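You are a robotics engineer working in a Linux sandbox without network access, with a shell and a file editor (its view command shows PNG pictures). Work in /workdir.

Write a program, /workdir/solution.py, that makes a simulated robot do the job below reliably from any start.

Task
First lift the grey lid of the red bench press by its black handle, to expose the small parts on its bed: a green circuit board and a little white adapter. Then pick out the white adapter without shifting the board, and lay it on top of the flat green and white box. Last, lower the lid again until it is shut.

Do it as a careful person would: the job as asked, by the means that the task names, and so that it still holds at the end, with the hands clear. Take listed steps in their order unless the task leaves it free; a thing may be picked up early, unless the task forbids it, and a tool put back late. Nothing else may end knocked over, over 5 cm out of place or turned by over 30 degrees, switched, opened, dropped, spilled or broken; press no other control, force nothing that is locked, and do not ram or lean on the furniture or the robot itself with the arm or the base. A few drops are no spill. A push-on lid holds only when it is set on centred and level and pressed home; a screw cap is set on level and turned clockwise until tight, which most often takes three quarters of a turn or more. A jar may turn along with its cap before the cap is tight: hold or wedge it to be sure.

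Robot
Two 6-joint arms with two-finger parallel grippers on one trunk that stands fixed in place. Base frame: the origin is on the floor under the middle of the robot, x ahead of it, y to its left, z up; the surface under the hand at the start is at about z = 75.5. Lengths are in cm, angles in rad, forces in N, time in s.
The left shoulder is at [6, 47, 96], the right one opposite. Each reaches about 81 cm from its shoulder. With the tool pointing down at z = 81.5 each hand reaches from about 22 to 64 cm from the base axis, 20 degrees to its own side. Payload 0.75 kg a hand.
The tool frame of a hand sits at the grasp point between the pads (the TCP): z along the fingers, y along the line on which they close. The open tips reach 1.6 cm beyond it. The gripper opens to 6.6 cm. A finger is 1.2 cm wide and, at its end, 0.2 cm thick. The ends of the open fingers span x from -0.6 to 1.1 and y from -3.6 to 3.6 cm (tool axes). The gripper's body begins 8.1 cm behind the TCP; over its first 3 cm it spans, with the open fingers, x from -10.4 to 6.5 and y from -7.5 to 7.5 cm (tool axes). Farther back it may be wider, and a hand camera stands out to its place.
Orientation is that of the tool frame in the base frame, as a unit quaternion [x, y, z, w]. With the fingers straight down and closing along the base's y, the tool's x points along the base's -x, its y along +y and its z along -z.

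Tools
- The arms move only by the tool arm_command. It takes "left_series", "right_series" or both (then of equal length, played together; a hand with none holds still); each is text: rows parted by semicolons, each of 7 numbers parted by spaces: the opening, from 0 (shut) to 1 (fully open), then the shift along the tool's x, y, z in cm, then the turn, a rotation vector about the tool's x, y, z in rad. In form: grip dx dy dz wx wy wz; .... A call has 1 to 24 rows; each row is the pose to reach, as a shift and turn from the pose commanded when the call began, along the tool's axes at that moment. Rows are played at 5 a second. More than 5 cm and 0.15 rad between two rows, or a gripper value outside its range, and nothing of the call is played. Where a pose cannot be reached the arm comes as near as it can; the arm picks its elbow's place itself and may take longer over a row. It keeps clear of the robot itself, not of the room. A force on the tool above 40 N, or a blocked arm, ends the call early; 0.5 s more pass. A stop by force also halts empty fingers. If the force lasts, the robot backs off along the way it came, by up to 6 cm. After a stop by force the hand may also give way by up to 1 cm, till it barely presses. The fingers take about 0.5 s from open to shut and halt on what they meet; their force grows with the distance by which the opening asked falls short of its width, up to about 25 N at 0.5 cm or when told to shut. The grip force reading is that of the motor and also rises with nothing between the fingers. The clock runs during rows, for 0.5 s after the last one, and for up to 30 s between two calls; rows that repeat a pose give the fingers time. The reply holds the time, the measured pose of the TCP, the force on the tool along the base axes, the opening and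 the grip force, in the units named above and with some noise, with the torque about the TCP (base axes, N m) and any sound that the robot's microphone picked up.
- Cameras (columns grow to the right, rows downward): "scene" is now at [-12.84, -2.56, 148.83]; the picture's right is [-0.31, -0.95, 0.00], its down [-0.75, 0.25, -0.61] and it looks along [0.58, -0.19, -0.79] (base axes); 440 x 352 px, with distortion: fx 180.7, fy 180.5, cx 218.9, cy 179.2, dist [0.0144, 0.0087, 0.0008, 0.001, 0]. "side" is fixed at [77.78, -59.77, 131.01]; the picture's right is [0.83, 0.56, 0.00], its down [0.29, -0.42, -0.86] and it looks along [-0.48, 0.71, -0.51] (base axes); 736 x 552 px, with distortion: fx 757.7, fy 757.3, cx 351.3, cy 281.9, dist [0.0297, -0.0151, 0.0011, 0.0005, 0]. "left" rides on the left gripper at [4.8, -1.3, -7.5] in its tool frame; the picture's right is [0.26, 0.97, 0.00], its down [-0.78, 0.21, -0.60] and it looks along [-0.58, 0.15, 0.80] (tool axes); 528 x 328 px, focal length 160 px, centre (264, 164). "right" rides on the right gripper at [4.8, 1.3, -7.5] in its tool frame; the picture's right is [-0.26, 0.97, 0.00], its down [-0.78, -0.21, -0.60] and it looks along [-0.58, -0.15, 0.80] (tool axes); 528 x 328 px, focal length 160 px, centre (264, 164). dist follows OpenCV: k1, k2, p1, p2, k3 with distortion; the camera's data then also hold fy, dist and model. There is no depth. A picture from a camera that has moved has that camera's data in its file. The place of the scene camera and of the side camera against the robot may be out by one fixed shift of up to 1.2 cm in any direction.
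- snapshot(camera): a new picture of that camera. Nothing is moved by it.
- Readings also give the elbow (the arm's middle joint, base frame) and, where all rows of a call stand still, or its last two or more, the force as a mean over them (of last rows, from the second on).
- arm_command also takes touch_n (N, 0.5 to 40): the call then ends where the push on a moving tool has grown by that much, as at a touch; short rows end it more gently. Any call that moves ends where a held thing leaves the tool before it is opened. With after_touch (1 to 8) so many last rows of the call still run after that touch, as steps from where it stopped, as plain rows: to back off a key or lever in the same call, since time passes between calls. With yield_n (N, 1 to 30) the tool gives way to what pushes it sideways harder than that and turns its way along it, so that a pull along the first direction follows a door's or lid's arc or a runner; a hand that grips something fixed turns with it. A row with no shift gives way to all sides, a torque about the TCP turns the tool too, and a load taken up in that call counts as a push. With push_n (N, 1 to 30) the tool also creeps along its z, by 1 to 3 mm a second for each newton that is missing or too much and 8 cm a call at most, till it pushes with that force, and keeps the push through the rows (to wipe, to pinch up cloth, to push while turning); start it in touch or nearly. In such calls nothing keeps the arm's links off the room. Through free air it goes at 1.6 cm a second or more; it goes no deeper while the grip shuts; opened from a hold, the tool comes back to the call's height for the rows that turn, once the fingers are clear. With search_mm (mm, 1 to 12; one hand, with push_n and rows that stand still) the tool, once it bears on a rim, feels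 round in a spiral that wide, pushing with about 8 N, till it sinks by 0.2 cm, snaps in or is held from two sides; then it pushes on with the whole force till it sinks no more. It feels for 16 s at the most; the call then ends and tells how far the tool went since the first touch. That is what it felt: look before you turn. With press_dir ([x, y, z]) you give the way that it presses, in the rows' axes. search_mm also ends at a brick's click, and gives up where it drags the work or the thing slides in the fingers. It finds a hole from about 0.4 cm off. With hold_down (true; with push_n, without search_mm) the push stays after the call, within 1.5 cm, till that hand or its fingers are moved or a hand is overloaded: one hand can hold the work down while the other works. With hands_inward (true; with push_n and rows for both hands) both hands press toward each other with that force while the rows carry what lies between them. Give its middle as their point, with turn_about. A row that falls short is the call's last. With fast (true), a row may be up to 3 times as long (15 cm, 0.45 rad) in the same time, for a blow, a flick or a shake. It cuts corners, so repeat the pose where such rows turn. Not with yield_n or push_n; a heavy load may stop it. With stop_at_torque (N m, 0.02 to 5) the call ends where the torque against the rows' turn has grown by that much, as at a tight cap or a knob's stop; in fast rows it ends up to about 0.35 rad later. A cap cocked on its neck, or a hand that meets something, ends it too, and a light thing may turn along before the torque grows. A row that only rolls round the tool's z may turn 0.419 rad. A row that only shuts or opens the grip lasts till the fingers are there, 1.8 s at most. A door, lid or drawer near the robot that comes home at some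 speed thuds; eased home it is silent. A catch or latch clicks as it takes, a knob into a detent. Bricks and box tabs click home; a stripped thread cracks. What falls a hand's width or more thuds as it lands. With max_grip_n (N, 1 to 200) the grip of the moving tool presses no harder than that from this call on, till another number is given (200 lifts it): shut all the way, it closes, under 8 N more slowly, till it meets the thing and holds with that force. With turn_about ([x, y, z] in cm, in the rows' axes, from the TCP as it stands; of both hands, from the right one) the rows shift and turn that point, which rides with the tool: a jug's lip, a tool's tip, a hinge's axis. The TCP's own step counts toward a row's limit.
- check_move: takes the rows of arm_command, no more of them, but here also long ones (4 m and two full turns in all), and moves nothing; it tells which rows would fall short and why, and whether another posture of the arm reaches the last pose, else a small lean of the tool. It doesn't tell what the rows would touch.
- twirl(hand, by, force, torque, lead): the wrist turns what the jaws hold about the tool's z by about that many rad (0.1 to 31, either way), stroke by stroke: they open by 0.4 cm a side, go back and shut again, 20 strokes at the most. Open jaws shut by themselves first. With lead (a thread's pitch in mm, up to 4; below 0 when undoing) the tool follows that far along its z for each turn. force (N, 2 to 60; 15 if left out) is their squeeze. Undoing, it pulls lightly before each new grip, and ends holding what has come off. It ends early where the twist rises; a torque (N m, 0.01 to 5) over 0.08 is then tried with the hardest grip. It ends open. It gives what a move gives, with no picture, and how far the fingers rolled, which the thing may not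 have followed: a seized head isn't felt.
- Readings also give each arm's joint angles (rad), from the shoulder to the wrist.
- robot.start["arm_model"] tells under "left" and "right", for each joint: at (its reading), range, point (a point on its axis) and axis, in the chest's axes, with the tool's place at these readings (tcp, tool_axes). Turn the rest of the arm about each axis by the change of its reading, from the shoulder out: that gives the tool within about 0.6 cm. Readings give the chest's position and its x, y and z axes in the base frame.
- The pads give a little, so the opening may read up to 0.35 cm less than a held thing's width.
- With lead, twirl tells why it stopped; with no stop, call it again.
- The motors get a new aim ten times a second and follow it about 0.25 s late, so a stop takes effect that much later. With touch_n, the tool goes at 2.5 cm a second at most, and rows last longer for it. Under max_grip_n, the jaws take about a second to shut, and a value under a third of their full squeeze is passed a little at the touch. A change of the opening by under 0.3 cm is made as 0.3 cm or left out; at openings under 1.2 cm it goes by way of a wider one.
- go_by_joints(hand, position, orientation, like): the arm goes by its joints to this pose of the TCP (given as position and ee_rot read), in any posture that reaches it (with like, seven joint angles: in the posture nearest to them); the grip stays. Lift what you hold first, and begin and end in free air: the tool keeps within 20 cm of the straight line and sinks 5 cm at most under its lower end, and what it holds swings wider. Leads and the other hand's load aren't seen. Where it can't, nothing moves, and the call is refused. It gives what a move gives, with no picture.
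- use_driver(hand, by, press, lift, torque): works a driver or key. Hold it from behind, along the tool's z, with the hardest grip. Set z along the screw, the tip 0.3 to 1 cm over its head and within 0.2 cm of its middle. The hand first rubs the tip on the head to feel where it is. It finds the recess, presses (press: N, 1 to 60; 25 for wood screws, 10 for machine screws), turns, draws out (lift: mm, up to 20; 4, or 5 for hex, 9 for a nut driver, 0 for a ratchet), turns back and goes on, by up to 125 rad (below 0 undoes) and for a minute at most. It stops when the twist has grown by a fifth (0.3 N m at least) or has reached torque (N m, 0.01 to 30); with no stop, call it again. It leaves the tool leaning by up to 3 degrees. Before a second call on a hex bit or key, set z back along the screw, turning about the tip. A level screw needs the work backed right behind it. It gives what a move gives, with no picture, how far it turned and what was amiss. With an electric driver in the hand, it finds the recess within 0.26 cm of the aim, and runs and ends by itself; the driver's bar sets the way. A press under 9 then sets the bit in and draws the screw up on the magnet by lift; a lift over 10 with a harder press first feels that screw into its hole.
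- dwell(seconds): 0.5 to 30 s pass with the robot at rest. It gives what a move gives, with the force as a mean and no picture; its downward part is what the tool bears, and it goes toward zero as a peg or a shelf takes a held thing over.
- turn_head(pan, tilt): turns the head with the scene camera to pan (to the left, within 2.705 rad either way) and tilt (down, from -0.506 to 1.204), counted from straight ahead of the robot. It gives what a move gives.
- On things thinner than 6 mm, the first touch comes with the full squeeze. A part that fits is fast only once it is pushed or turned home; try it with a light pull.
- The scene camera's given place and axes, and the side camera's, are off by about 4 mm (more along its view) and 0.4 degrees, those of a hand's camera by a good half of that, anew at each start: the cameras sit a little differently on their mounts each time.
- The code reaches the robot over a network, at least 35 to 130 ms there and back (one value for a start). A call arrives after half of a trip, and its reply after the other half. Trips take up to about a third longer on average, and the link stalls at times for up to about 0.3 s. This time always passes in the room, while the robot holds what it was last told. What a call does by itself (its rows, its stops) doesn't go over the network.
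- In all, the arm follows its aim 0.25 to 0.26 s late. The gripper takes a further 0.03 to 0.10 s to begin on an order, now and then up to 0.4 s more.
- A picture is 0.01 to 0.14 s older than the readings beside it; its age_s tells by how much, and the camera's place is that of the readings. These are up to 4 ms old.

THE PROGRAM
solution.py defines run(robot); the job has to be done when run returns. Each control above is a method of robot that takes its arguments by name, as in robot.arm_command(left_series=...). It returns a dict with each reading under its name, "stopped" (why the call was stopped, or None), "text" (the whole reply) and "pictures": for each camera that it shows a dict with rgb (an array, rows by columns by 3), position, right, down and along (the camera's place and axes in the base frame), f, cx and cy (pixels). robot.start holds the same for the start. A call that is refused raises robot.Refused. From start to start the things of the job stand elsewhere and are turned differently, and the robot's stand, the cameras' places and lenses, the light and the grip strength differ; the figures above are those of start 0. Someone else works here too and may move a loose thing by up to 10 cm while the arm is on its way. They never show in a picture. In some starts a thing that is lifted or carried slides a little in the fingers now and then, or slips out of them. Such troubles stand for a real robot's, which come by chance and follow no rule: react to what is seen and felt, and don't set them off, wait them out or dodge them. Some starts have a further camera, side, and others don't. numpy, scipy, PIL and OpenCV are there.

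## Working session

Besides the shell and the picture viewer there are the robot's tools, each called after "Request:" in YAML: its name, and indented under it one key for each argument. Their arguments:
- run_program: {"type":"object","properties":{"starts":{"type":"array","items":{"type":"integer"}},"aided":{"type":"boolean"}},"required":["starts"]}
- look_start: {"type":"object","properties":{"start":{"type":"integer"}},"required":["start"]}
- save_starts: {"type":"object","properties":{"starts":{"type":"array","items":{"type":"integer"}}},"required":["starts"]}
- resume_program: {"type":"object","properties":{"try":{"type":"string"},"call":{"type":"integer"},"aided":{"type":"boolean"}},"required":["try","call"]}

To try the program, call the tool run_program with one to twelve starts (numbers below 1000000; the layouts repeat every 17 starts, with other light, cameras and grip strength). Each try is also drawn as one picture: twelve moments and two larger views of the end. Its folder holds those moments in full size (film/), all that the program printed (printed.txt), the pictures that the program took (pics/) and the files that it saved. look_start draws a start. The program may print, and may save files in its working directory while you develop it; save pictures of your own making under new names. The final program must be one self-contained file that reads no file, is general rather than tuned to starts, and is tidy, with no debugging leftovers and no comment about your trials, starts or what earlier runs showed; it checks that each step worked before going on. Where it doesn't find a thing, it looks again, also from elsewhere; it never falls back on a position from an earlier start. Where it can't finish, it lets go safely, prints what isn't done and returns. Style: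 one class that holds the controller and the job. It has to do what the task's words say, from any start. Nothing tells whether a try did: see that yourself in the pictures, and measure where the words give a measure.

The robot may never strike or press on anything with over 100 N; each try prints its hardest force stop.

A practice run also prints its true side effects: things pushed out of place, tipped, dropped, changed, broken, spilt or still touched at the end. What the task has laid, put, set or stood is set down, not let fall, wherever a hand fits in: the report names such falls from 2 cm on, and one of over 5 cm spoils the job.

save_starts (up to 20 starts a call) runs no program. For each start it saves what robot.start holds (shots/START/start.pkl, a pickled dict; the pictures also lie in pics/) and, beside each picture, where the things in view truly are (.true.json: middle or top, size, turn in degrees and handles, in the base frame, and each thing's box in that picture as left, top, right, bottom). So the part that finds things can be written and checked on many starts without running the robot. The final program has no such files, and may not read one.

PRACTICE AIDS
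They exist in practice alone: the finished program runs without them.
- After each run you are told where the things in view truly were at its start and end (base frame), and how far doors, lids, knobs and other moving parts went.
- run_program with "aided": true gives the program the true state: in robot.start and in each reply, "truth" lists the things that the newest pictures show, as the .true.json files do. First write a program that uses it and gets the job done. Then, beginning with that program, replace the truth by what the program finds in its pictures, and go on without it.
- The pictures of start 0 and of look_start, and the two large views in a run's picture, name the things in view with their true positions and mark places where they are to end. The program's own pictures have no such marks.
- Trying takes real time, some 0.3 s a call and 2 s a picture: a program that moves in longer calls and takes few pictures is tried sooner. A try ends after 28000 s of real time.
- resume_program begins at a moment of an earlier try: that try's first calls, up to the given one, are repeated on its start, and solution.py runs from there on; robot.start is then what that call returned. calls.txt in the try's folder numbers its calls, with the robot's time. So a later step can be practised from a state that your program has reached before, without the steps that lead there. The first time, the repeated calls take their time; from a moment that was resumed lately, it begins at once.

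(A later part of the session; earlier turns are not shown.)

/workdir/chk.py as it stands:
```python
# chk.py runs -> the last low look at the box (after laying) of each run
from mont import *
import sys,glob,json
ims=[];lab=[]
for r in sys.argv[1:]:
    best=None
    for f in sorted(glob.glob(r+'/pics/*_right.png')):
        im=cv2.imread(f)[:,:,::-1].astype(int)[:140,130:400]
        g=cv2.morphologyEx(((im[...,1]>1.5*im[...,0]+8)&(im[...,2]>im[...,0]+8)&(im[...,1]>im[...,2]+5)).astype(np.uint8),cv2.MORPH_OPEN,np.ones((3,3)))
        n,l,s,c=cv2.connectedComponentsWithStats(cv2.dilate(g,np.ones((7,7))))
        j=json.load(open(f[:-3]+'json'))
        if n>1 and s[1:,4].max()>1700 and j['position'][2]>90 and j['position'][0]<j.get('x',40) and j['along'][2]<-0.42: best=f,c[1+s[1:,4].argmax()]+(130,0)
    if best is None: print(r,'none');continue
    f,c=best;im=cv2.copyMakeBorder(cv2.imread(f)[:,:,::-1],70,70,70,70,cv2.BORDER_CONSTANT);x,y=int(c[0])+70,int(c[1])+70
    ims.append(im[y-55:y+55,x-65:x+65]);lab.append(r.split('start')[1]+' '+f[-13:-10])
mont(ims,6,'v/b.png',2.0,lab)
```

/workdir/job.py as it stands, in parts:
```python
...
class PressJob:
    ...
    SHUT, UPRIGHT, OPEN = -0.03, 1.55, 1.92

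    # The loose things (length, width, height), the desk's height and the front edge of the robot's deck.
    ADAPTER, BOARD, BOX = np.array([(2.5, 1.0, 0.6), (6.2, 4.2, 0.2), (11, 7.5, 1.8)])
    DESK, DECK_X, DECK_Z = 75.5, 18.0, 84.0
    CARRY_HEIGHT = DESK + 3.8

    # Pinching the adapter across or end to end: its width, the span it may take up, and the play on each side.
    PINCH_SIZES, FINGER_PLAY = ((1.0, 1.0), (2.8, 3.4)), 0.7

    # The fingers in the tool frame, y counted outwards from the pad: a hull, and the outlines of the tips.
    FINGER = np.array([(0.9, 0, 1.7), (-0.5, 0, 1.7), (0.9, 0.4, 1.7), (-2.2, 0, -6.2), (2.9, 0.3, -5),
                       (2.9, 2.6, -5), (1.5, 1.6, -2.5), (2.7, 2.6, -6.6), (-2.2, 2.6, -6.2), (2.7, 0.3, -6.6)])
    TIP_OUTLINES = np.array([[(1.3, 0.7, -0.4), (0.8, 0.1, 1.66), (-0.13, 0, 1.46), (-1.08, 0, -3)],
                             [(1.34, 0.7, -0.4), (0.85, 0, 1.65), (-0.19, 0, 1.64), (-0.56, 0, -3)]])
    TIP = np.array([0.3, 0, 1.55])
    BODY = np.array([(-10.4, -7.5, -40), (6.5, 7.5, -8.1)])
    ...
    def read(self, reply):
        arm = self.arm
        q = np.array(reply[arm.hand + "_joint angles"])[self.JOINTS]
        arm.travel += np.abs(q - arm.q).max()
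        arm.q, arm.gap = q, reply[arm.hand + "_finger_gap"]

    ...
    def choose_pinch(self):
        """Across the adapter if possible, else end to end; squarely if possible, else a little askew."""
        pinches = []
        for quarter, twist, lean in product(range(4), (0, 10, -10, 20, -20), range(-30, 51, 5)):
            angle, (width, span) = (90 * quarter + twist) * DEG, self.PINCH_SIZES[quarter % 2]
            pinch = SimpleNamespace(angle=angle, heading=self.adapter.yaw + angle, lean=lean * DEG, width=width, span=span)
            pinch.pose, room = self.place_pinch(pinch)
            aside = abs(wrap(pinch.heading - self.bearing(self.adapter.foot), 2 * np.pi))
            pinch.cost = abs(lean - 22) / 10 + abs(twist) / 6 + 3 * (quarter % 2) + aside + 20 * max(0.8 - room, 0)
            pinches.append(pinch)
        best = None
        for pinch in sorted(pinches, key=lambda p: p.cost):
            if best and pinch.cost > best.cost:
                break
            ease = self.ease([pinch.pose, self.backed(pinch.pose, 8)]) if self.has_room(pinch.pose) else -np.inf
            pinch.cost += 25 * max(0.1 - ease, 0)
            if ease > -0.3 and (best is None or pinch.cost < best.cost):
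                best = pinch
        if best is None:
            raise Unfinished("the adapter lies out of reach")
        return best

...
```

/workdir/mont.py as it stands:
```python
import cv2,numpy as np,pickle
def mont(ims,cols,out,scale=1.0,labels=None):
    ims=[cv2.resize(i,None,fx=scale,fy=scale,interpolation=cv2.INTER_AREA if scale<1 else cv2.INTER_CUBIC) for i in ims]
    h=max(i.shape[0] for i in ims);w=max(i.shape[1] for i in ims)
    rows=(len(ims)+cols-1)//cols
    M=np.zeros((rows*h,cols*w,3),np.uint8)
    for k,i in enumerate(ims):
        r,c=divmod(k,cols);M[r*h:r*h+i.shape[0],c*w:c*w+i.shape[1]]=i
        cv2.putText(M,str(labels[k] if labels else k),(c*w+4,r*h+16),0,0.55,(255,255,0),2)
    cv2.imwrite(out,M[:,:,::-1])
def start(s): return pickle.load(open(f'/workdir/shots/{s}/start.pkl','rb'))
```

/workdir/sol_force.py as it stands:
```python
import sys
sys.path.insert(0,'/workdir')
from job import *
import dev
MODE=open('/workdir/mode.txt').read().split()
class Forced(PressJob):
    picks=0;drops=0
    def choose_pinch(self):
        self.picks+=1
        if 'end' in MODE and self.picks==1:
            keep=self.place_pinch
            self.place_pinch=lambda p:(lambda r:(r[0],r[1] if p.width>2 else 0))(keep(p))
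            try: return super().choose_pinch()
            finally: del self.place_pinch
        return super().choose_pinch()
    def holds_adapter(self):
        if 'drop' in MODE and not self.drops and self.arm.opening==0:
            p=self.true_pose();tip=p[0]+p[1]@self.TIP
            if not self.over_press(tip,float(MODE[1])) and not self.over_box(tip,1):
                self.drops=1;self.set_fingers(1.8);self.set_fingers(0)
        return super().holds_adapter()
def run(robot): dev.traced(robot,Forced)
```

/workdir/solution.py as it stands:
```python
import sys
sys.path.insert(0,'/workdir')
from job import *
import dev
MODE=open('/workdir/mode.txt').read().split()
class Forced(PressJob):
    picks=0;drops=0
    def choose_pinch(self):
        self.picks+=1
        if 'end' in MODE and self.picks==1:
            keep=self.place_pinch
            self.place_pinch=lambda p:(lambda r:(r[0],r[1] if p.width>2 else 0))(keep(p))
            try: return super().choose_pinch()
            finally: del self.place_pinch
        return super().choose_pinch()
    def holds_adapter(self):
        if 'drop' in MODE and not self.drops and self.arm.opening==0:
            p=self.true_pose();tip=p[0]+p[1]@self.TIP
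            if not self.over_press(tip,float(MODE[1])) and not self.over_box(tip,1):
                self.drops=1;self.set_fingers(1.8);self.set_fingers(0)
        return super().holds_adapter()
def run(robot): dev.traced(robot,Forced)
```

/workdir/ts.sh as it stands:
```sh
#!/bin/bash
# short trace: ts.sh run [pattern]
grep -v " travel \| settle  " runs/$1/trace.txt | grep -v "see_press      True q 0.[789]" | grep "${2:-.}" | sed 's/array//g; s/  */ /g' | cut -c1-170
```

Request:
run_program:
  starts: [111,114,120]
  aided: true

```text
start 111: the program ran to its end; ended at 178 s after 136 calls; force stops 0; side effects: none; picture: runs/018_start111/film.png
truly, at the start (base frame, cm): press lid middle [48.9, -3.5, 79.2], turned to -0.7 degrees (shut 0.0, open 110.0); battery box middle [25.0, 9.7, 76.4], turned 4.0 degrees; green circuit board middle [48.4, -7.5, 77.6], turned 90.0 degrees; wireless charging pad middle [48.0, -20.0, 77.0], turned -90.0 degrees; bonding press middle [48.3, -3.5, 77.7], turned -90.0 degrees; test button middle [45.0, -31.0, 77.5], slid to -0.0 (shut 0.0, open 0.2); glue tin middle [47.5, 11.5, 76.9], turned -90.0 degrees; steel screw dish middle [47.7, 20.0, 76.8], turned 90.0 degrees; battery tester middle [47.0, -35.0, 78.2], turned -90.0 degrees; blue glue brush middle [45.5, 33.2, 76.3], turned 92.0 degrees; spray head middle [70.1, 14.6, 88.4], turned 128.0 degrees; heat switch middle [57.2, -37.6, 79.0], turned to -12.0 degrees (shut -12.0, open 12.0); spray trigger middle [71.5, 12.8, 95.2], turned to -0.0 degrees (shut 0.0, open 22.0); tape roll middle [61.2, 14.5, 77.0], turned 90.0 degrees; screen warming plate middle [65.0, -31.0, 79.8], turned -90.0 degrees; small black battery middle [61.7, 20.0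, 76.2], turned 82.0 degrees
truly, at the end (base frame, cm): press lid middle [49.0, -3.5, 79.0], turned to -3.1 degrees (shut 0.0, open 110.0); battery box middle [25.0, 9.9, 76.4], turned 4.0 degrees; green circuit board middle [48.4, -7.5, 77.6], turned 90.0 degrees; bonding press middle [48.3, -3.5, 77.7], turned -90.0 degrees; glue tin middle [47.5, 11.5, 76.9], turned -90.0 degrees; wireless charging pad middle [48.0, -20.0, 77.0], turned -90.0 degrees; steel screw dish middle [47.7, 20.0, 76.8], turned 90.0 degrees; tape roll middle [61.2, 14.5, 77.0], turned 90.0 degrees; test button middle [45.0, -31.0, 77.5], slid to -0.0 (shut 0.0, open 0.2); spray head middle [70.1, 14.6, 88.4], turned 128.0 degrees; steel tweezers middle [47.3, 46.0, 76.3], turned 86.0 degrees; spray trigger middle [71.5, 12.8, 95.2], turned to -0.0 degrees (shut 0.0, open 22.0); blue glue brush middle [45.5, 33.2, 76.3], turned 92.0 degrees; tweezer arm middle [47.6, 44.9, 76.3], turned to -0.0 degrees (shut 0.0, open 4.0); glass cleaner bottle middle [69.0, 16.0, 85.6], turned 128.0 degrees; small black battery middle [61.7, 20.0, 76.2], turned 82.0 degrees
truly, parts that move: press lid turns from 0 (shut) to 110 (open) degrees: -0.7 at the start, -3.1 to 110 on the way, -3.1 at the end; test button slides from 0 (shut) to 2 (open) mm: -0 at the start, -0 to -0 on the way, -0 at the end; heat switch turns from -12 (shut) to 12 (open) degrees: -12 at the start, -12 to -12 on the way, -12 at the end; spray trigger turns from 0 (shut) to 22 (open) degrees: -0 at the start, -0 to -0 on the way, -0 at the end; tweezer arm turns from 0 (shut) to 4 (open) degrees: -0 at the start, -0 to -0 on the way, -0 at the end
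Done: the adapter lies on the box and the lid is shut.
calls 136 t 178.1 18 lift_handle thud

start 114: the program ran to its end; ended at 166 s after 120 calls; force stops 0; side effects: none; picture: runs/018_start114/film.png
truly, at the start (base frame, cm): press lid middle [48.9, -13.5, 79.2], turned to -0.7 degrees (shut 0.0, open 110.0); battery box middle [26.6, -24.6, 76.4], turned -80.0 degrees; glue tin middle [47.5, 1.5, 76.9], turned -90.0 degrees; steel screw dish middle [47.7, 10.0, 76.8], turned 90.0 degrees; blue glue brush middle [45.5, 23.1, 76.3], turned 92.0 degrees; bonding press middle [48.3, -13.5, 77.7], turned -90.0 degrees; tape roll middle [61.2, 4.5, 77.0], turned 90.0 degrees; spray head middle [70.1, 4.5, 88.4], turned 128.0 degrees; green circuit board middle [48.4, -17.5, 77.6], turned 90.0 degrees; small black battery middle [61.7, 10.0, 76.2], turned 82.0 degrees; test button middle [45.0, -41.0, 77.5], slid to -0.0 (shut 0.0, open 0.2); spray trigger middle [71.5, 2.8, 95.2], turned to -0.0 degrees (shut 0.0, open 22.0); wireless charging pad middle [48.0, -30.0, 77.0], turned -90.0 degrees; battery tester middle [47.0, -45.0, 78.2], turned -90.0 degrees; glass cleaner bottle middle [69.0, 6.0, 85.6], turned 128.0 degrees; steel tweezers middle [47.3, 36.0, 76.3], turned 86.0 degrees
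truly, at the end (base frame, cm): press lid middle [49.0, -13.5, 79.0], turned to -3.1 degrees (shut 0.0, open 110.0); battery box middle [26.6, -24.6, 76.4], turned -79.0 degrees; green circuit board middle [48.4, -17.5, 77.6], turned 90.0 degrees; bonding press middle [48.3, -13.5, 77.7], turned -90.0 degrees; glue tin middle [47.5, 1.5, 76.9], turned -90.0 degrees; wireless charging pad middle [48.0, -30.0, 77.0], turned -90.0 degrees; steel screw dish middle [47.7, 10.0, 76.8], turned 90.0 degrees; tape roll middle [61.2, 4.5, 77.0], turned 90.0 degrees; test button middle [45.0, -41.0, 77.5], slid to -0.0 (shut 0.0, open 0.2); spray head middle [70.1, 4.5, 88.4], turned 128.0 degrees; spray trigger middle [71.5, 2.8, 95.2], turned to -0.0 degrees (shut 0.0, open 22.0); steel tweezers middle [47.3, 36.0, 76.3], turned 86.0 degrees; tweezer arm middle [47.6, 34.9, 76.3], turned to -0.0 degrees (shut 0.0, open 4.0); glass cleaner bottle middle [69.0, 6.0, 85.6], turned 128.0 degrees; battery tester middle [47.0, -45.0, 78.2], turned -90.0 degrees; small black battery middle [61.7, 10.0, 76.2], turned 82.0 degrees
truly, parts that move: press lid turns from 0 (shut) to 110 (open) degrees: -0.7 at the start, -3.1 to 110 on the way, -3.1 at the end; test button slides from 0 (shut) to 2 (open) mm: -0 at the start, -0 to -0 on the way, -0 at the end; spray trigger turns from 0 (shut) to 22 (open) degrees: -0 at the start, -0 to -0 on the way, -0 at the end; tweezer arm turns from 0 (shut) to 4 (open) degrees: -0 at the start, -0 to -0 on the way, -0 at the end; heat switch turns from -12 (shut) to 12 (open) degrees: -12 at the start, -12 to -12 on the way, -12 at the end
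Done: the adapter lies on the box and the lid is shut.
calls 120 t 165.9

start 120: the program ran to its end; ended at 172 s after 131 calls; force stops 0; side effects: none; picture: runs/018_start120/film.png
truly, at the start (base frame, cm): press lid middle [53.9, -13.5, 79.2], turned to -0.7 degrees (shut 0.0, open 110.0); battery box middle [38.1, -21.4, 76.4], turned -106.0 degrees; steel screw dish middle [52.7, 10.0, 76.8], turned 90.0 degrees; glue tin middle [52.5, 1.5, 76.9], turned -90.0 degrees; blue glue brush middle [50.5, 23.1, 76.3], turned 92.0 degrees; bonding press middle [53.3, -13.5, 77.7], turned -90.0 degrees; wireless charging pad middle [53.0, -30.0, 77.0], turned -90.0 degrees; spray head middle [75.1, 4.5, 88.4], turned 128.0 degrees; green circuit board middle [53.4, -17.5, 77.6], turned 90.0 degrees; tape roll middle [66.2, 4.5, 77.0], turned 90.0 degrees; steel tweezers middle [52.3, 36.0, 76.3], turned 86.0 degrees; tweezer arm middle [52.6, 34.9, 76.3], turned to -0.0 degrees (shut 0.0, open 4.0); small black battery middle [66.7, 10.0, 76.2], turned 82.0 degrees; battery tester middle [52.0, -45.0, 78.2], turned -90.0 degrees; spray trigger middle [76.5, 2.8, 95.2], turned to -0.0 degrees (shut 0.0, open 22.0); glass cleaner bottle middle [74.0, 6.0, 85.6], turned 128.0 degrees
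truly, at the end (base frame, cm): press lid middle [54.0, -13.5, 79.0], turned to -3.1 degrees (shut 0.0, open 110.0); battery box middle [38.2, -21.3, 76.4], turned -106.0 degrees; green circuit board middle [53.4, -17.5, 77.6], turned 90.0 degrees; bonding press middle [53.3, -13.5, 77.7], turned -90.0 degrees; glue tin middle [52.5, 1.5, 76.9], turned -90.0 degrees; wireless charging pad middle [53.0, -30.0, 77.0], turned -90.0 degrees; steel screw dish middle [52.7, 10.0, 76.8], turned 90.0 degrees; tape roll middle [66.2, 4.5, 77.0], turned 90.0 degrees; test button middle [50.0, -41.0, 77.5], slid to -0.0 (shut 0.0, open 0.2); spray head middle [75.1, 4.5, 88.4], turned 128.0 degrees; spray trigger middle [76.5, 2.8, 95.2], turned to -0.0 degrees (shut 0.0, open 22.0); glass cleaner bottle middle [74.0, 6.0, 85.6], turned 128.0 degrees; battery tester middle [52.0, -45.0, 78.2], turned -90.0 degrees; small black battery middle [66.7, 10.0, 76.2], turned 82.0 degrees; steel tweezers middle [52.3, 36.0, 76.3], turned 86.0 degrees; tweezer arm middle [52.6, 34.9, 76.3], turned to -0.0 degrees (shut 0.0, open 4.0)
truly, parts that move: press lid turns from 0 (shut) to 110 (open) degrees: -0.7 at the start, -3.1 to 110 on the way, -3.1 at the end; tweezer arm turns from 0 (shut) to 4 (open) degrees: -0 at the start, -0 to -0 on the way, -0 at the end; spray trigger turns from 0 (shut) to 22 (open) degrees: -0 at the start, -0 to -0 on the way, -0 at the end; test button slides from 0 (shut) to 2 (open) mm: -0 at the start, -0 to -0 on the way, -0 at the end; heat switch turns from -12 (shut) to 12 (open) degrees: -12 at the start, -12 to -12 on the way, -12 at the end
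Done: the adapter lies on the box and the lid is shut.
calls 131 t 171.8 16 lift_handle thud
```

```bash
cd /workdir && for s in 111 114 120; do echo $s; ./ts.sh 018_start$s "adapter" | grep -v "see_box"; done; python chk.py runs/018_*
```

```text
111
 38 50.1 find_adapter see_board s 1.65 [48.3 -9. 77.64] true [48.4, -7.5, 77.6] el 1.34 F 20
 38 50.1 find_adapter see_adapter True s b1.56 d-0.00 (([48.2 , -0.9 , 77.44]), 0, 'bed') true [48.1, 0.5, 77.8] 90.0 el 1.34 F 20
 38 50.1 pick_adapter choose_pinch heading 70 angle 70 lean 35 cost 8.0 room 1.70 el 1.34 F 20
 40 55.2 pick_adapter see_adapter True s b1.58 (([48.1 , -0.7 , 77.44]), 4, 'bed') true [48.1, 0.5, 77.8] 90.0 el 1.47 F 7
 44 59.2 pick_adapter see_adapter True s b1.31 (([48.2 , -0.6 , 77.44]), 3, 'bed') true [48.1, 0.5, 77.8] 90.0 el 1.29 F 20
 55 70.9 pick_adapter lower_to_touch True [ 1.04 0.84 0.54 0.42 0.32 0.06 0.01 -0.07] el 1.20 F 21
 56 73.7 pick_adapter set_fingers tip [48.39 0.44 77.9 ] gap 0.00 el 1.19 F 17
 62 82.9 find_adapter see_board s 1.65 [48.3 -9. 77.64] true [48.4, -7.5, 77.6] el 1.33 F 9
 62 82.9 find_adapter see_adapter True s b1.58 d-0.00 (([45.4 , -2.2 , 77.44]), -16, 'bed') true [45.2, -0.7, 77.8] 73.0 el 1.33 F 9
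 62 82.9 pick_adapter choose_pinch heading -16 angle 0 lean 25 cost 1.8 room 1.70 el 1.33 F 9
 64 86.9 pick_adapter see_adapter True s b1.71 d0.02 (([45.4 , -2.3 , 77.44]), -18, 'bed') true [45.2, -0.7, 77.8] 73.0 el 0.88 F 26
 70 93.0 pick_adapter see_adapter True s b1.41 d-0.00 (([45.4 , -2.3 , 77.44]), -18, 'bed') true [45.2, -0.7, 77.8] 73.0 el 0.82 F 25
 83 106.9 pick_adapter lower_to_touch True [0.87 0.61 0.41 0.11 0.07 0.09] el 0.82 F 13
 84 108.7 pick_adapter set_fingers tip [45.63 -2.3 77.67] gap 0.97 el 0.83 F 15
 86 110.1 lay_adapter choose heading 71 lean 15 el 0.79 F 8
101 130.1 lay_adapter lower_to_touch True [ 2.1 2.15 1.65 1.36 1.02 0.74 0.48 0.18 0.09 -0.06 -0.03] el 1.02 F 12
107 136.9 find_adapter see_adapter False s b0.43 d0.11 (([24.64, 9.29, 77.3 ]), -18, 'box') true [24.7, 11.0, 77.6] 161.0 el 1.21 F 24
109 140.8 find_adapter see_adapter True s b1.40 d0.11 (([24.64, 9.49, 77.3 ]), 74, 'box') true [24.7, 11.0, 77.6] 161.0 el 0.97 F 26
114
 35 50.3 find_adapter see_board s 1.60 [ 48.4 -18.4 77.64] true [48.4, -17.5, 77.6] el 1.75 F 12
 35 50.3 find_adapter see_adapter True s b1.60 d-0.00 (([ 48.3 , -10.3 , 77.44]), 0, 'bed') true [48.1, -9.5, 77.8] 90.0 el 1.75 F 12
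 35 50.3 pick_adapter choose_pinch heading 70 angle 70 lean 40 cost 8.6 room 1.70 el 1.75 F 12
 37 55.9 pick_adapter see_adapter True s b1.48 (([ 48.3 , -10. , 77.44]), 4, 'bed') true [48.1, -9.5, 77.8] 90.0 el 1.83 F 7
 42 60.5 pick_adapter see_adapter True s b1.24 (([48.3 , -9.9 , 77.44]), 5, 'bed') true [48.1, -9.5, 77.8] 90.0 el 1.65 F 11
 50 68.9 pick_adapter lower_to_touch True [0.9 0.64 0.45 0.16 0.14 0.23] el 1.59 F 18
 51 71.7 pick_adapter set_fingers tip [48.72 -9.41 77.99] gap 2.04 el 1.59 F 24
 57 82.2 find_adapter see_board s 1.63 [ 48.4 -18.4 77.64] true [48.4, -17.5, 77.6] el 1.74 F 13
 57 82.2 find_adapter see_adapter True s b1.56 d-0.00 (([ 48.5 , -10.4 , 77.44]), 0, 'bed') true [48.2, -9.6, 77.8] 88.0 el 1.74 F 13
 57 82.2 pick_adapter choose_pinch heading -0 angle 0 lean 20 cost 0.9 room 1.70 el 1.74 F 13
 59 85.8 pick_adapter see_adapter True s b1.64 (([ 48.5 , -10.4 , 77.44]), -4, 'bed') true [48.2, -9.6, 77.8] 88.0 el 1.34 F 19
 63 89.5 pick_adapter see_adapter True s b1.50 (([ 48.6 , -10.5 , 77.44]), -2, 'bed') true [48.2, -9.6, 77.8] 88.0 el 1.27 F 22
 71 98.1 pick_adapter lower_to_touch True [0.84 0.58 0.15 0.03 0.05] el 1.26 F 10
 72 100.2 pick_adapter set_fingers tip [ 49.03 -10.42 77.71] gap 0.96 el 1.26 F 9
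 74 101.4 lay_adapter choose heading 6 lean 15 el 1.25 F 8
 88 121.0 lay_adapter lower_to_touch True [2.03 1.81 1.52 1.18 0.86 0.55 0.25 0.2 0.14] el 2.39 F 19
 94 129.2 find_adapter see_adapter True s b1.49 d0.13 (([ 27.76, -25.08, 77.3 ]), -3, 'box') true [27.4, -24.5, 77.6] 96.0 el 2.45 F 14
120
 36 50.5 find_adapter see_board s 1.69 [ 52.7 -16.3 77.64] true [53.4, -17.5, 77.6] el 1.61 F 19
 36 50.5 find_adapter see_adapter True s b1.54 d-0.00 (([52.7 , -8.2 , 77.44]), -3, 'bed') true [53.1, -9.5, 77.8] 90.0 el 1.61 F 19
 36 50.5 pick_adapter choose_pinch heading 67 angle 70 lean 30 cost 7.6 room 1.70 el 1.61 F 19
 38 55.3 pick_adapter see_adapter True s b1.75 (([52.5 , -8.1 , 77.44]), 3, 'bed') true [53.1, -9.5, 77.8] 90.0 el 1.44 F 17
 44 61.1 pick_adapter see_adapter True s b1.22 (([52.6 , -8. , 77.44]), 3, 'bed') true [53.1, -9.5, 77.8] 90.0 el 1.27 F 20
 54 71.6 pick_adapter lower_to_touch True [0.84 0.32 0.08 0.04 0.09] el 1.22 F 8
 55 74.4 pick_adapter set_fingers tip [52.89 -7.58 77.92] gap 2.02 el 1.22 F 9
 61 83.6 find_adapter see_board s 1.70 [ 52.7 -16.3 77.64] true [53.4, -17.5, 77.6] el 1.60 F 19
 61 83.6 find_adapter see_adapter True s b1.62 d0.06 (([52.6 , -8.6 , 77.44]), -14, 'bed') true [53.0, -9.8, 77.8] 75.0 el 1.60 F 19
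 61 83.6 pick_adapter choose_pinch heading -14 angle 0 lean 20 cost 1.1 room 1.70 el 1.60 F 19
 63 87.2 pick_adapter see_adapter True s b1.61 (([52.5 , -8.7 , 77.44]), -15, 'bed') true [53.0, -9.8, 77.8] 75.0 el 1.03 F 23
 69 92.8 pick_adapter see_press True q 0.63 lid 110.2 true 110.0 el 0.95 F 23
 69 92.8 pick_adapter see_adapter True s b1.44 (([52.5 , -8.8 , 77.44]), -15, 'bed') true [53.0, -9.8, 77.8] 75.0 el 0.95 F 23
 83 107.4 pick_adapter lower_to_touch True [1.05 0.92 0.57 0.28 0.05 0.08 0.11] el 0.94 F 12
 84 109.4 pick_adapter set_fingers tip [52.97 -8.6 77.73] gap 0.96 el 0.94 F 14
 86 110.8 lay_adapter choose heading 41 lean 15 el 0.90 F 9
100 128.8 lay_adapter lower_to_touch True [2.12 1.88 1.65 1.45 0.99 0.71 0.38 0.16 0.11 0.07] el 2.04 F 16
106 135.2 find_adapter see_adapter True s b0.11 b1.67 d0.12 (([ 38.17, -20.84, 77.3 ]), 43, 'box') true [38.8, -22.1, 77.6] 131.0 el 2.10 F 14
```

```bash
cd /workdir && python - <<'E'
s=open('job.py').read()
s=s.replace("((1.0, 1.0), (2.8, 3.4)), 0.7","((1.0, 1.0), (2.4, 3.4)), 0.7")
s=s.replace("abs(lean - 22) / 10 + abs(twist) / 6 + 3 * (quarter % 2) + aside + 20 * max(0.8 - room, 0)","abs(lean - 22) / 10 + abs(twist) * width / 6 + 3 * (quarter % 2) + aside + 20 * max(0.8 - room, 0)")
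open('job.py','w').write(s)
s=open('sol_force.py').read()
s=s.replace("if 'end' in MODE and self.picks==1:","if 'end' in MODE and self.picks==1+('drop' in MODE):")
open('sol_force.py','w').write(s)
E
echo "drop 2 end" > mode.txt; cp sol_force.py solution.py; grep -h "battery box" runs/015_start38/*.txt | head -3 | cut -c1-300; ls runs/016_start100; 
```

```text
calls.txt
film
film.png
pics
printed.txt
solution.py
```

Request:
run_program:
  starts: [121,123,125]
  aided: true

```text
start 121: the program ran to its end; ended at 163 s after 132 calls; force stops 0; side effects: none; picture: runs/019_start121/film.png
truly, at the start (base frame, cm): press lid middle [48.9, -3.5, 79.2], turned to -0.7 degrees (shut 0.0, open 110.0); battery box middle [31.5, -17.5, 76.4], turned 135.0 degrees; glue tin middle [47.5, 11.5, 76.9], turned -90.0 degrees; bonding press middle [48.3, -3.5, 77.7], turned -90.0 degrees; steel screw dish middle [47.7, 20.0, 76.8], turned 90.0 degrees; green circuit board middle [48.4, -7.5, 77.6], turned 90.0 degrees; tape roll middle [61.2, 14.5, 77.0], turned 90.0 degrees; wireless charging pad middle [48.0, -20.0, 77.0], turned -90.0 degrees; test button middle [45.0, -31.0, 77.5], slid to -0.0 (shut 0.0, open 0.2); spray head middle [70.1, 14.5, 88.4], turned 128.0 degrees; blue glue brush middle [45.5, 33.1, 76.3], turned 92.0 degrees; small black battery middle [61.7, 20.0, 76.2], turned 82.0 degrees; spray trigger middle [71.5, 12.8, 95.2], turned to -0.0 degrees (shut 0.0, open 22.0); glass cleaner bottle middle [69.0, 16.0, 85.6], turned 128.0 degrees; battery tester middle [47.0, -35.0, 78.2], turned -90.0 degrees; heat switch middle [57.2, -37.6, 79.0], turned to -12.0 degrees (shut -12.0, open 12.0)
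truly, at the end (base frame, cm): press lid middle [49.0, -3.5, 79.0], turned to -3.1 degrees (shut 0.0, open 110.0); battery box middle [31.4, -17.1, 76.4], turned 135.0 degrees; green circuit board middle [48.4, -7.5, 77.6], turned 90.0 degrees; bonding press middle [48.3, -3.5, 77.7], turned -90.0 degrees; glue tin middle [47.5, 11.5, 76.9], turned -90.0 degrees; wireless charging pad middle [48.0, -20.0, 77.0], turned -90.0 degrees; steel screw dish middle [47.7, 20.0, 76.8], turned 90.0 degrees; test button middle [45.0, -31.0, 77.5], slid to -0.0 (shut 0.0, open 0.2); tape roll middle [61.2, 14.5, 77.0], turned 90.0 degrees; spray head middle [70.1, 14.5, 88.4], turned 128.0 degrees; steel tweezers middle [47.3, 46.0, 76.3], turned 86.0 degrees; spray trigger middle [71.5, 12.8, 95.2], turned to -0.0 degrees (shut 0.0, open 22.0); tweezer arm middle [47.6, 44.9, 76.3], turned to -0.0 degrees (shut 0.0, open 4.0); blue glue brush middle [45.5, 33.1, 76.3], turned 92.0 degrees; glass cleaner bottle middle [69.0, 16.0, 85.6], turned 128.0 degrees; battery tester middle [47.0, -35.0, 78.2], turned -90.0 degrees
truly, parts that move: press lid turns from 0 (shut) to 110 (open) degrees: -0.7 at the start, -3.1 to 110 on the way, -3.1 at the end; test button slides from 0 (shut) to 2 (open) mm: -0 at the start, -0 to -0 on the way, -0 at the end; spray trigger turns from 0 (shut) to 22 (open) degrees: -0 at the start, -0 to -0 on the way, -0 at the end; heat switch turns from -12 (shut) to 12 (open) degrees: -12 at the start, -12 to -12 on the way, -12 at the end; tweezer arm turns from 0 (shut) to 4 (open) degrees: -0 at the start, -0 to -0 on the way, -0 at the end
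Done: the adapter lies on the box and the lid is shut.
calls 132 t 163.0 12 lift_handle thud

start 123: the program ran to its end; ended at 207 s after 165 calls; force stops 6, the hardest at 40 N; side effects: none; picture: runs/019_start123/film.png
truly, at the start (base frame, cm): press lid middle [58.9, -13.5, 79.2], turned to -0.7 degrees (shut 0.0, open 110.0); battery box middle [37.3, 0.0, 76.4], turned 156.0 degrees; steel screw dish middle [57.7, 10.0, 76.8], turned 90.0 degrees; green circuit board middle [58.4, -17.5, 77.6], turned 90.0 degrees; wireless charging pad middle [58.0, -30.0, 77.0], turned -90.0 degrees; glue tin middle [57.5, 1.5, 76.9], turned -90.0 degrees; blue glue brush middle [55.5, 23.2, 76.3], turned 92.0 degrees; test button middle [55.0, -41.0, 77.5], slid to -0.0 (shut 0.0, open 0.2); bonding press middle [58.3, -13.5, 77.7], turned -90.0 degrees; battery tester middle [57.0, -45.0, 78.2], turned -90.0 degrees; steel tweezers middle [57.3, 36.0, 76.3], turned 86.0 degrees; tweezer arm middle [57.6, 34.9, 76.3], turned to -0.0 degrees (shut 0.0, open 4.0)
truly, at the end (base frame, cm): press lid middle [58.9, -13.5, 79.0], turned to -3.1 degrees (shut 0.0, open 110.0); battery box middle [37.1, 0.2, 76.4], turned 155.0 degrees; green circuit board middle [58.4, -17.5, 77.6], turned 90.0 degrees; bonding press middle [58.3, -13.5, 77.7], turned -90.0 degrees; glue tin middle [57.5, 1.5, 76.9], turned -90.0 degrees; wireless charging pad middle [58.0, -30.0, 77.0], turned -90.0 degrees; steel screw dish middle [57.7, 10.0, 76.8], turned 90.0 degrees; tape roll middle [71.2, 4.5, 77.0], turned 90.0 degrees; test button middle [55.0, -41.0, 77.5], slid to -0.0 (shut 0.0, open 0.2); spray head middle [80.1, 4.6, 88.4], turned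 128.0 degrees; spray trigger middle [81.5, 2.8, 95.2], turned to -0.0 degrees (shut 0.0, open 22.0); glass cleaner bottle middle [79.0, 6.0, 85.6], turned 128.0 degrees; small black battery middle [71.7, 10.0, 76.2], turned 82.0 degrees; battery tester middle [57.0, -45.0, 78.2], turned -90.0 degrees; screen warming plate middle [75.0, -41.0, 79.8], turned -90.0 degrees; flat brown carton middle [85.9, -9.9, 75.7], turned 90.0 degrees
truly, parts that move: press lid turns from 0 (shut) to 110 (open) degrees: -0.7 at the start, -3.1 to 110 on the way, -3.1 at the end; test button slides from 0 (shut) to 2 (open) mm: -0 at the start, -0 to -0 on the way, -0 at the end; tweezer arm turns from 0 (shut) to 4 (open) degrees: -0 at the start, -0 to -0 on the way, -0 at the end; spray trigger turns from 0 (shut) to 22 (open) degrees: -0 at the start, -0 to -0 on the way, -0 at the end; heat switch turns from -12 (shut) to 12 (open) degrees: -12 at the start, -12 to -12 on the way, -12 at the end
Done: the adapter lies on the box and the lid is shut.
calls 165 t 207.4 20 lift_handle thud | 22 lift_handle   the force on the tool | 33 lift_handle   the force on the tool | 34 lift_handle   the force on the tool | 35 lift_handle   the force on the tool | 39 let_go   the force on the tool | 40 let_go   the force on the tool | 158 swing_by_strip thud

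start 125: the program ran to its end; ended at 174 s after 135 calls; force stops 1, the hardest at 40 N; side effects: none; picture: runs/019_start125/film.png
truly, at the start (base frame, cm): press lid middle [48.9, -13.5, 79.2], turned to -0.7 degrees (shut 0.0, open 110.0); battery box middle [23.3, -17.8, 76.4], turned -5.0 degrees; glue tin middle [47.5, 1.5, 76.9], turned -90.0 degrees; steel screw dish middle [47.7, 10.0, 76.8], turned 90.0 degrees; blue glue brush middle [45.5, 23.1, 76.3], turned 92.0 degrees; bonding press middle [48.3, -13.5, 77.7], turned -90.0 degrees; tape roll middle [61.2, 4.5, 77.0], turned 90.0 degrees; green circuit board middle [48.4, -17.5, 77.6], turned 90.0 degrees; spray head middle [70.1, 4.5, 88.4], turned 128.0 degrees; small black battery middle [61.7, 10.0, 76.2], turned 82.0 degrees; wireless charging pad middle [48.0, -30.0, 77.0], turned -90.0 degrees; spray trigger middle [71.5, 2.8, 95.2], turned to -0.0 degrees (shut 0.0, open 22.0); glass cleaner bottle middle [69.0, 6.0, 85.6], turned 128.0 degrees; test button middle [45.0, -41.0, 77.5], slid to -0.0 (shut 0.0, open 0.2); battery tester middle [47.0, -45.0, 78.2], turned -90.0 degrees; heat switch middle [57.2, -47.6, 79.0], turned to -12.0 degrees (shut -12.0, open 12.0)
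truly, at the end (base frame, cm): press lid middle [49.0, -13.5, 79.0], turned to -3.1 degrees (shut 0.0, open 110.0); battery box middle [23.1, -17.4, 76.4], turned -5.0 degrees; green circuit board middle [48.4, -17.5, 77.6], turned 90.0 degrees; bonding press middle [48.3, -13.5, 77.7], turned -90.0 degrees; glue tin middle [47.5, 1.5, 76.9], turned -90.0 degrees; wireless charging pad middle [48.0, -30.0, 77.0], turned -90.0 degrees; steel screw dish middle [47.7, 10.0, 76.8], turned 90.0 degrees; tape roll middle [61.2, 4.5, 77.0], turned 90.0 degrees; test button middle [45.0, -41.0, 77.5], slid to -0.0 (shut 0.0, open 0.2); spray head middle [70.1, 4.5, 88.4], turned 128.0 degrees; spray trigger middle [71.5, 2.8, 95.2], turned to -0.0 degrees (shut 0.0, open 22.0); glass cleaner bottle middle [69.0, 6.0, 85.6], turned 128.0 degrees; battery tester middle [47.0, -45.0, 78.2], turned -90.0 degrees; small black battery middle [61.7, 10.0, 76.2], turned 82.0 degrees; blue glue brush middle [45.5, 23.1, 76.3], turned 92.0 degrees; screen warming plate middle [65.0, -41.0, 79.8], turned -90.0 degrees
truly, parts that move: press lid turns from 0 (shut) to 110 (open) degrees: -0.7 at the start, -3.1 to 110 on the way, -3.1 at the end; spray trigger turns from 0 (shut) to 22 (open) degrees: -0 at the start, -0 to -0 on the way, -0 at the end; test button slides from 0 (shut) to 2 (open) mm: -0 at the start, -0 to -0 on the way, -0 at the end; heat switch turns from -12 (shut) to 12 (open) degrees: -12 at the start, -12 to -12 on the way, -12 at the end
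Done: the adapter lies on the box and the lid is shut.
calls 135 t 173.8 14 lift_handle   the force on the tool | 128 swing_by_strip thud
```

```bash
cd /workdir && for s in 121 123 125; do echo $s; ./ts.sh 019_start$s "adapter" | grep -v "see_box\|see_board"; done; ./ts.sh 019_start123 | head -32; python chk.py runs/019_*
```

```text
121
 32 43.6 find_adapter see_adapter True s b1.58 d-0.00 (([47. , -0.2 , 77.44]), -1, 'bed') true [48.1, 0.5, 77.8] 90.0 el 1.32 F 23
 32 43.6 pick_adapter choose_pinch heading -1 angle 0 lean 30 cost 1.8 room 1.70 el 1.32 F 23
 34 46.9 pick_adapter see_adapter True s b1.60 (([47. , -0.3 , 77.44]), 0, 'bed') true [48.1, 0.5, 77.8] 90.0 el 1.02 F 25
 37 49.5 pick_adapter see_press True q 0.66 lid 109.7 true 110.0 el 0.92 F 17
 37 49.5 pick_adapter see_adapter True s b1.51 (([47.1 , -0.3 , 77.44]), -2, 'bed') true [48.1, 0.5, 77.8] 90.0 el 0.92 F 17
 48 60.6 pick_adapter lower_to_touch True [0.95 0.73 0.33 0.13 0.03 0.09] el 0.81 F 9
 49 62.4 pick_adapter set_fingers tip [47.61 -0.04 77.81] gap 0.97 el 0.82 F 8
 51 63.8 lay_adapter choose heading 10 lean 30 el 0.80 F 10
 55 70.9 lay_adapter set_fingers tip [ 34.87 -13.74 79.88] gap 1.77 el 1.96 F 16
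 56 72.5 lay_adapter set_fingers tip [ 34.88 -13.66 79.94] gap 0.00 el 1.96 F 14
 62 80.1 find_adapter see_adapter True s b0.15 b0.62 d1.30 (([ 36.18, -13.56, 75.5 ]), -53, 'desk') true [37.7, -13.4, 75.8] 30.0 el 1.98 F 7
 62 80.1 pick_adapter choose_pinch heading 37 angle 90 lean 15 cost 3.9 room 1.70 el 1.98 F 7
 64 83.8 pick_adapter see_adapter True s b0.57 d1.44 (([ 36.08, -13.56, 75.5 ]), -54, 'desk') true [37.7, -13.4, 75.8] 30.0 el 1.89 F 16
 70 88.9 pick_adapter see_adapter True s b0.78 d1.00 (([ 36.28, -13.46, 75.5 ]), -62, 'desk') true [37.7, -13.4, 75.8] 30.0 el 1.84 F 15
 78 96.9 pick_adapter lower_to_touch True [0.86 0.49 0.22 0.06 0.07 0.03] el 1.81 F 23
 79 98.9 pick_adapter set_fingers tip [ 36.14 -12.59 75.77] gap 2.70 el 1.81 F 16
 81 100.7 lay_adapter choose heading 30 lean 15 el 1.80 F 10
 94 114.9 lay_adapter lower_to_touch True [2.08 1.93 1.6 1.3 1.05 0.82 0.46 0.19 0.06 0.1 ] el 2.18 F 15
100 121.7 find_adapter see_adapter True s b1.30 d0.10 (([ 28.75, -18.15, 77.3 ]), -72, 'box') true [30.4, -18.0, 77.6] 33.0 el 2.23 F 15
123
 68 83.8 find_adapter see_adapter True s b1.48 d-0.00 (([59.1 , -9.3 , 77.44]), 2, 'bed') true [58.1, -9.5, 77.8] 90.0 el 1.39 F 12
 68 83.8 pick_adapter choose_pinch heading 2 angle 0 lean 30 cost 1.4 room 1.70 el 1.39 F 12
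 70 87.1 pick_adapter see_adapter True s b1.57 (([59.2 , -9.2 , 77.44]), -3, 'bed') true [58.1, -9.5, 77.8] 90.0 el 1.10 F 24
 76 92.8 pick_adapter see_press True q 0.6 lid 109.2 true 110.0 el 0.83 F 32
 76 92.8 pick_adapter see_adapter True s b1.44 (([59.2 , -9.4 , 77.44]), -2, 'bed') true [58.1, -9.5, 77.8] 90.0 el 0.83 F 32
 85 102.2 pick_adapter lower_to_touch True [0.88 0.19 0.2 0.14 0.1 ] el 0.79 F 9
 86 104.0 pick_adapter set_fingers tip [59.57 -9.11 77.89] gap 0.97 el 0.80 F 9
 88 105.4 lay_adapter choose heading 56 lean 30 el 0.76 F 9
 92 113.4 lay_adapter set_fingers tip [45.36 -2.56 80.19] gap 1.77 el 1.40 F 13
 93 115.0 lay_adapter set_fingers tip [45.28 -2.51 80.2 ] gap 0.00 el 1.40 F 14
 99 122.7 find_adapter see_adapter True s b0.02 b0.37 d1.67 (([44.48, -2.91, 75.5 ]), 24, 'desk') true [43.9, -3.2, 75.8] 115.0 el 1.29 F 22
 99 122.7 pick_adapter choose_pinch heading 114 angle 90 lean 20 cost 4.3 room 1.70 el 1.29 F 22
101 127.6 pick_adapter see_adapter True s d1.77 (([44.48, -2.81, 75.5 ]), 26, 'desk') true [43.9, -3.2, 75.8] 115.0 el 0.99 F 28
105 130.7 pick_adapter see_adapter True s d1.72 (([44.48, -2.71, 75.5 ]), 25, 'desk') true [43.9, -3.2, 75.8] 115.0 el 0.91 F 17
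111 137.0 pick_adapter lower_to_touch True [0.81 0.49 0.09 0.09 0.09] el 0.90 F 17
112 139.6 pick_adapter set_fingers tip [44.52 -2.38 75.83] gap 2.69 el 0.91 F 21
114 141.3 lay_adapter choose heading 56 lean 20 el 0.86 F 9
126 156.1 lay_adapter lower_to_touch True [2.1 1.14 0.75 0.27 0.08 0.17 0.18 0.2 0.15] el 1.44 F 20
132 163.1 find_adapter see_adapter False s b0.90 d0.12 (([37.5 , -0.79, 77.3 ]), 25, 'box') true [36.7, -1.0, 77.6] 56.0 el 1.48 F 10
134 166.9 find_adapter see_adapter True s b1.26 d0.13 (([37.7 , -0.79, 77.3 ]), -35, 'box') true [36.7, -1.0, 77.6] 56.0 el 1.29 F 22
125
 34 48.2 find_adapter see_adapter True s b1.46 d-0.00 (([49.3 , -9.7 , 77.44]), 5, 'bed') true [48.1, -9.5, 77.8] 90.0 el 1.76 F 6
 34 48.2 pick_adapter choose_pinch heading 5 angle 0 lean 20 cost 0.8 room 1.70 el 1.76 F 6
 36 51.4 pick_adapter see_adapter True s b1.61 (([49.2 , -9.6 , 77.44]), -1, 'bed') true [48.1, -9.5, 77.8] 90.0 el 1.41 F 17
 42 57.0 pick_adapter see_press True q 0.61 lid 110.5 true 110.0 el 1.32 F 10
 42 57.0 pick_adapter see_adapter True s b1.43 (([49.3 , -9.8 , 77.44]), 1, 'bed') true [48.1, -9.5, 77.8] 90.0 el 1.32 F 10
 52 67.8 pick_adapter lower_to_touch True [0.9 0.94 0.35 0.14 0.18 0.07] el 1.31 F 12
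 53 69.8 pick_adapter set_fingers tip [49.87 -9.53 77.79] gap 0.97 el 1.32 F 9
 55 71.2 lay_adapter choose heading 58 lean 10 el 1.30 F 12
 58 78.1 lay_adapter set_fingers tip [ 37.39 -13.67 79.38] gap 1.77 el 1.89 F 15
 59 79.9 lay_adapter set_fingers tip [ 37.42 -13.73 79.43] gap 0.00 el 1.89 F 10
 65 86.7 find_adapter see_adapter True s b0.28 d1.43 (([ 36.72, -13.93, 75.5 ]), 9, 'desk') true [35.8, -13.9, 75.8] 98.0 el 2.01 F 15
 65 86.7 pick_adapter choose_pinch heading 99 angle 90 lean 20 cost 4.1 room 1.70 el 2.01 F 15
 67 90.5 pick_adapter see_adapter True s d1.76 (([ 36.52, -13.83, 75.5 ]), 8, 'desk') true [35.8, -13.9, 75.8] 98.0 el 1.91 F 13
 73 95.9 pick_adapter see_adapter True s d1.53 (([ 36.62, -13.73, 75.5 ]), 9, 'desk') true [35.8, -13.9, 75.8] 98.0 el 1.89 F 13
 81 104.1 pick_adapter lower_to_touch True [0.8 0.44 0.25 0.13 0.04 0.05] el 1.87 F 24
 82 107.1 pick_adapter set_fingers tip [ 36.8 -13.41 75.8 ] gap 2.72 el 1.87 F 18
 84 108.9 lay_adapter choose heading 59 lean 10 el 1.86 F 10
 98 126.3 lay_adapter lower_to_touch True [2.28 2.25 2.03 1.57 1.27 1.01 0.64 0.31 0.23 0.16 0.12] el 2.24 F 21
104 132.8 find_adapter see_adapter True s b1.07 d0.14 (([ 24.9 , -16.22, 77.3 ]), -38, 'box') true [23.9, -16.3, 77.6] 59.0 el 2.34 F 13
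 2 8.4 calibrate_eye True el 1.03 F 24
 4 9.4 lift_handle choose [90. 27.] el 1.36 F 23
 20 29.9 lift_handle set_fingers tip [ 56.16 -13.86 82.47] gap 0.99 el 1.49 F 12
 21 30.8 lift_handle note_stage hand 2.2 d 0.30 deeper 0.11 gap 0.99 el 1.46 F 17
 23 32.8 lift_handle note_stage hand 12.1 d 0.37 deeper 0.13 gap 1.01 el 1.43 F 14
 24 33.8 lift_handle note_stage hand 21.2 d 0.36 deeper 0.11 gap 0.99 el 1.37 F 33
 26 34.8 lift_handle note_stage hand 32.3 d 0.33 deeper 0.06 gap 0.99 el 1.29 F 32
 27 36.4 lift_handle note_stage hand 43.8 d 0.30 deeper -0.00 gap 0.99 el 1.20 F 31
 29 37.4 lift_handle note_stage hand 54.5 d 0.21 deeper -0.07 gap 0.99 el 1.09 F 31
 30 38.7 lift_handle note_stage hand 64.1 d 0.19 deeper -0.07 gap 0.99 el 0.99 F 32
 32 39.9 lift_handle note_stage hand 75.3 d 0.14 deeper -0.07 gap 0.99 el 0.84 F 34
 37 46.3 let_go set_fingers tip [ 68.04 -13.69 87.56] gap 1.47 el 0.59 F 3
 38 48.7 let_go raise_shoulder tip [ 68.54 -13.31 91.16] gap 1.47 el 0.56 F 23
 44 56.0 swing_by_strip choose 35.0 el 1.39 F 23
 59 72.4 swing_by_strip set_fingers tip [ 64.36 -20.76 86.92] gap 2.37 el 1.10 F 8
 61 75.6 let_go set_fingers tip [ 66.81 -20.84 86.59] gap 3.20 el 0.94 F 25
 62 77.7 let_go raise_shoulder tip [ 67.36 -20.69 88.89] gap 3.20 el 0.93 F 11
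 68 83.8 find_adapter see_board s 1.48 [ 59.1 -17.3 77.64] true [58.4, -17.5, 77.6] el 1.39 F 12
 68 83.8 find_adapter see_adapter True s b1.48 d-0.00 (([59.1 , -9.3 , 77.44]), 2, 'bed') true [58.1, -9.5, 77.8] 90.0 el 1.39 F 12
 68 83.8 pick_adapter choose_pinch heading 2 angle 0 lean 30 cost 1.4 room 1.70 el 1.39 F 12
 70 87.1 pick_adapter see_adapter True s b1.57 (([59.2 , -9.2 , 77.44]), -3, 'bed') true [58.1, -9.5, 77.8] 90.0 el 1.10 F 24
 76 92.8 pick_adapter see_press True q 0.6 lid 109.2 true 110.0 el 0.83 F 32
 76 92.8 pick_adapter see_adapter True s b1.44 (([59.2 , -9.4 , 77.44]), -2, 'bed') true [58.1, -9.5, 77.8] 90.0 el 0.83 F 32
 85 102.2 pick_adapter lower_to_touch True [0.88 0.19 0.2 0.14 0.1 ] el 0.79 F 9
 86 104.0 pick_adapter set_fingers tip [59.57 -9.11 77.89] gap 0.97 el 0.80 F 9
 88 105.4 find_box see_box True s 1.97 [37.7 0.3 77.3] true [37.3, 0.0, 76.4] el 0.76 F 9
 88 105.4 lay_adapter choose heading 56 lean 30 el 0.76 F 9
 92 113.4 lay_adapter set_fingers tip [45.36 -2.56 80.19] gap 1.77 el 1.40 F 13
 93 115.0 lay_adapter set_fingers tip [45.28 -2.51 80.2 ] gap 0.00 el 1.40 F 14
 94 116.3 let_go set_fingers tip [45.24 -2.52 80.18] gap 2.39 el 1.40 F 12
 95 118.3 let_go raise_shoulder tip [45.61 -1.85 81.95] gap 2.39 el 1.38 F 9
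 99 122.7 find_adapter see_box True s 1.37 [37.88 0.29 77.3 ] true [37.3, 0.0, 76.4] el 1.29 F 22
```

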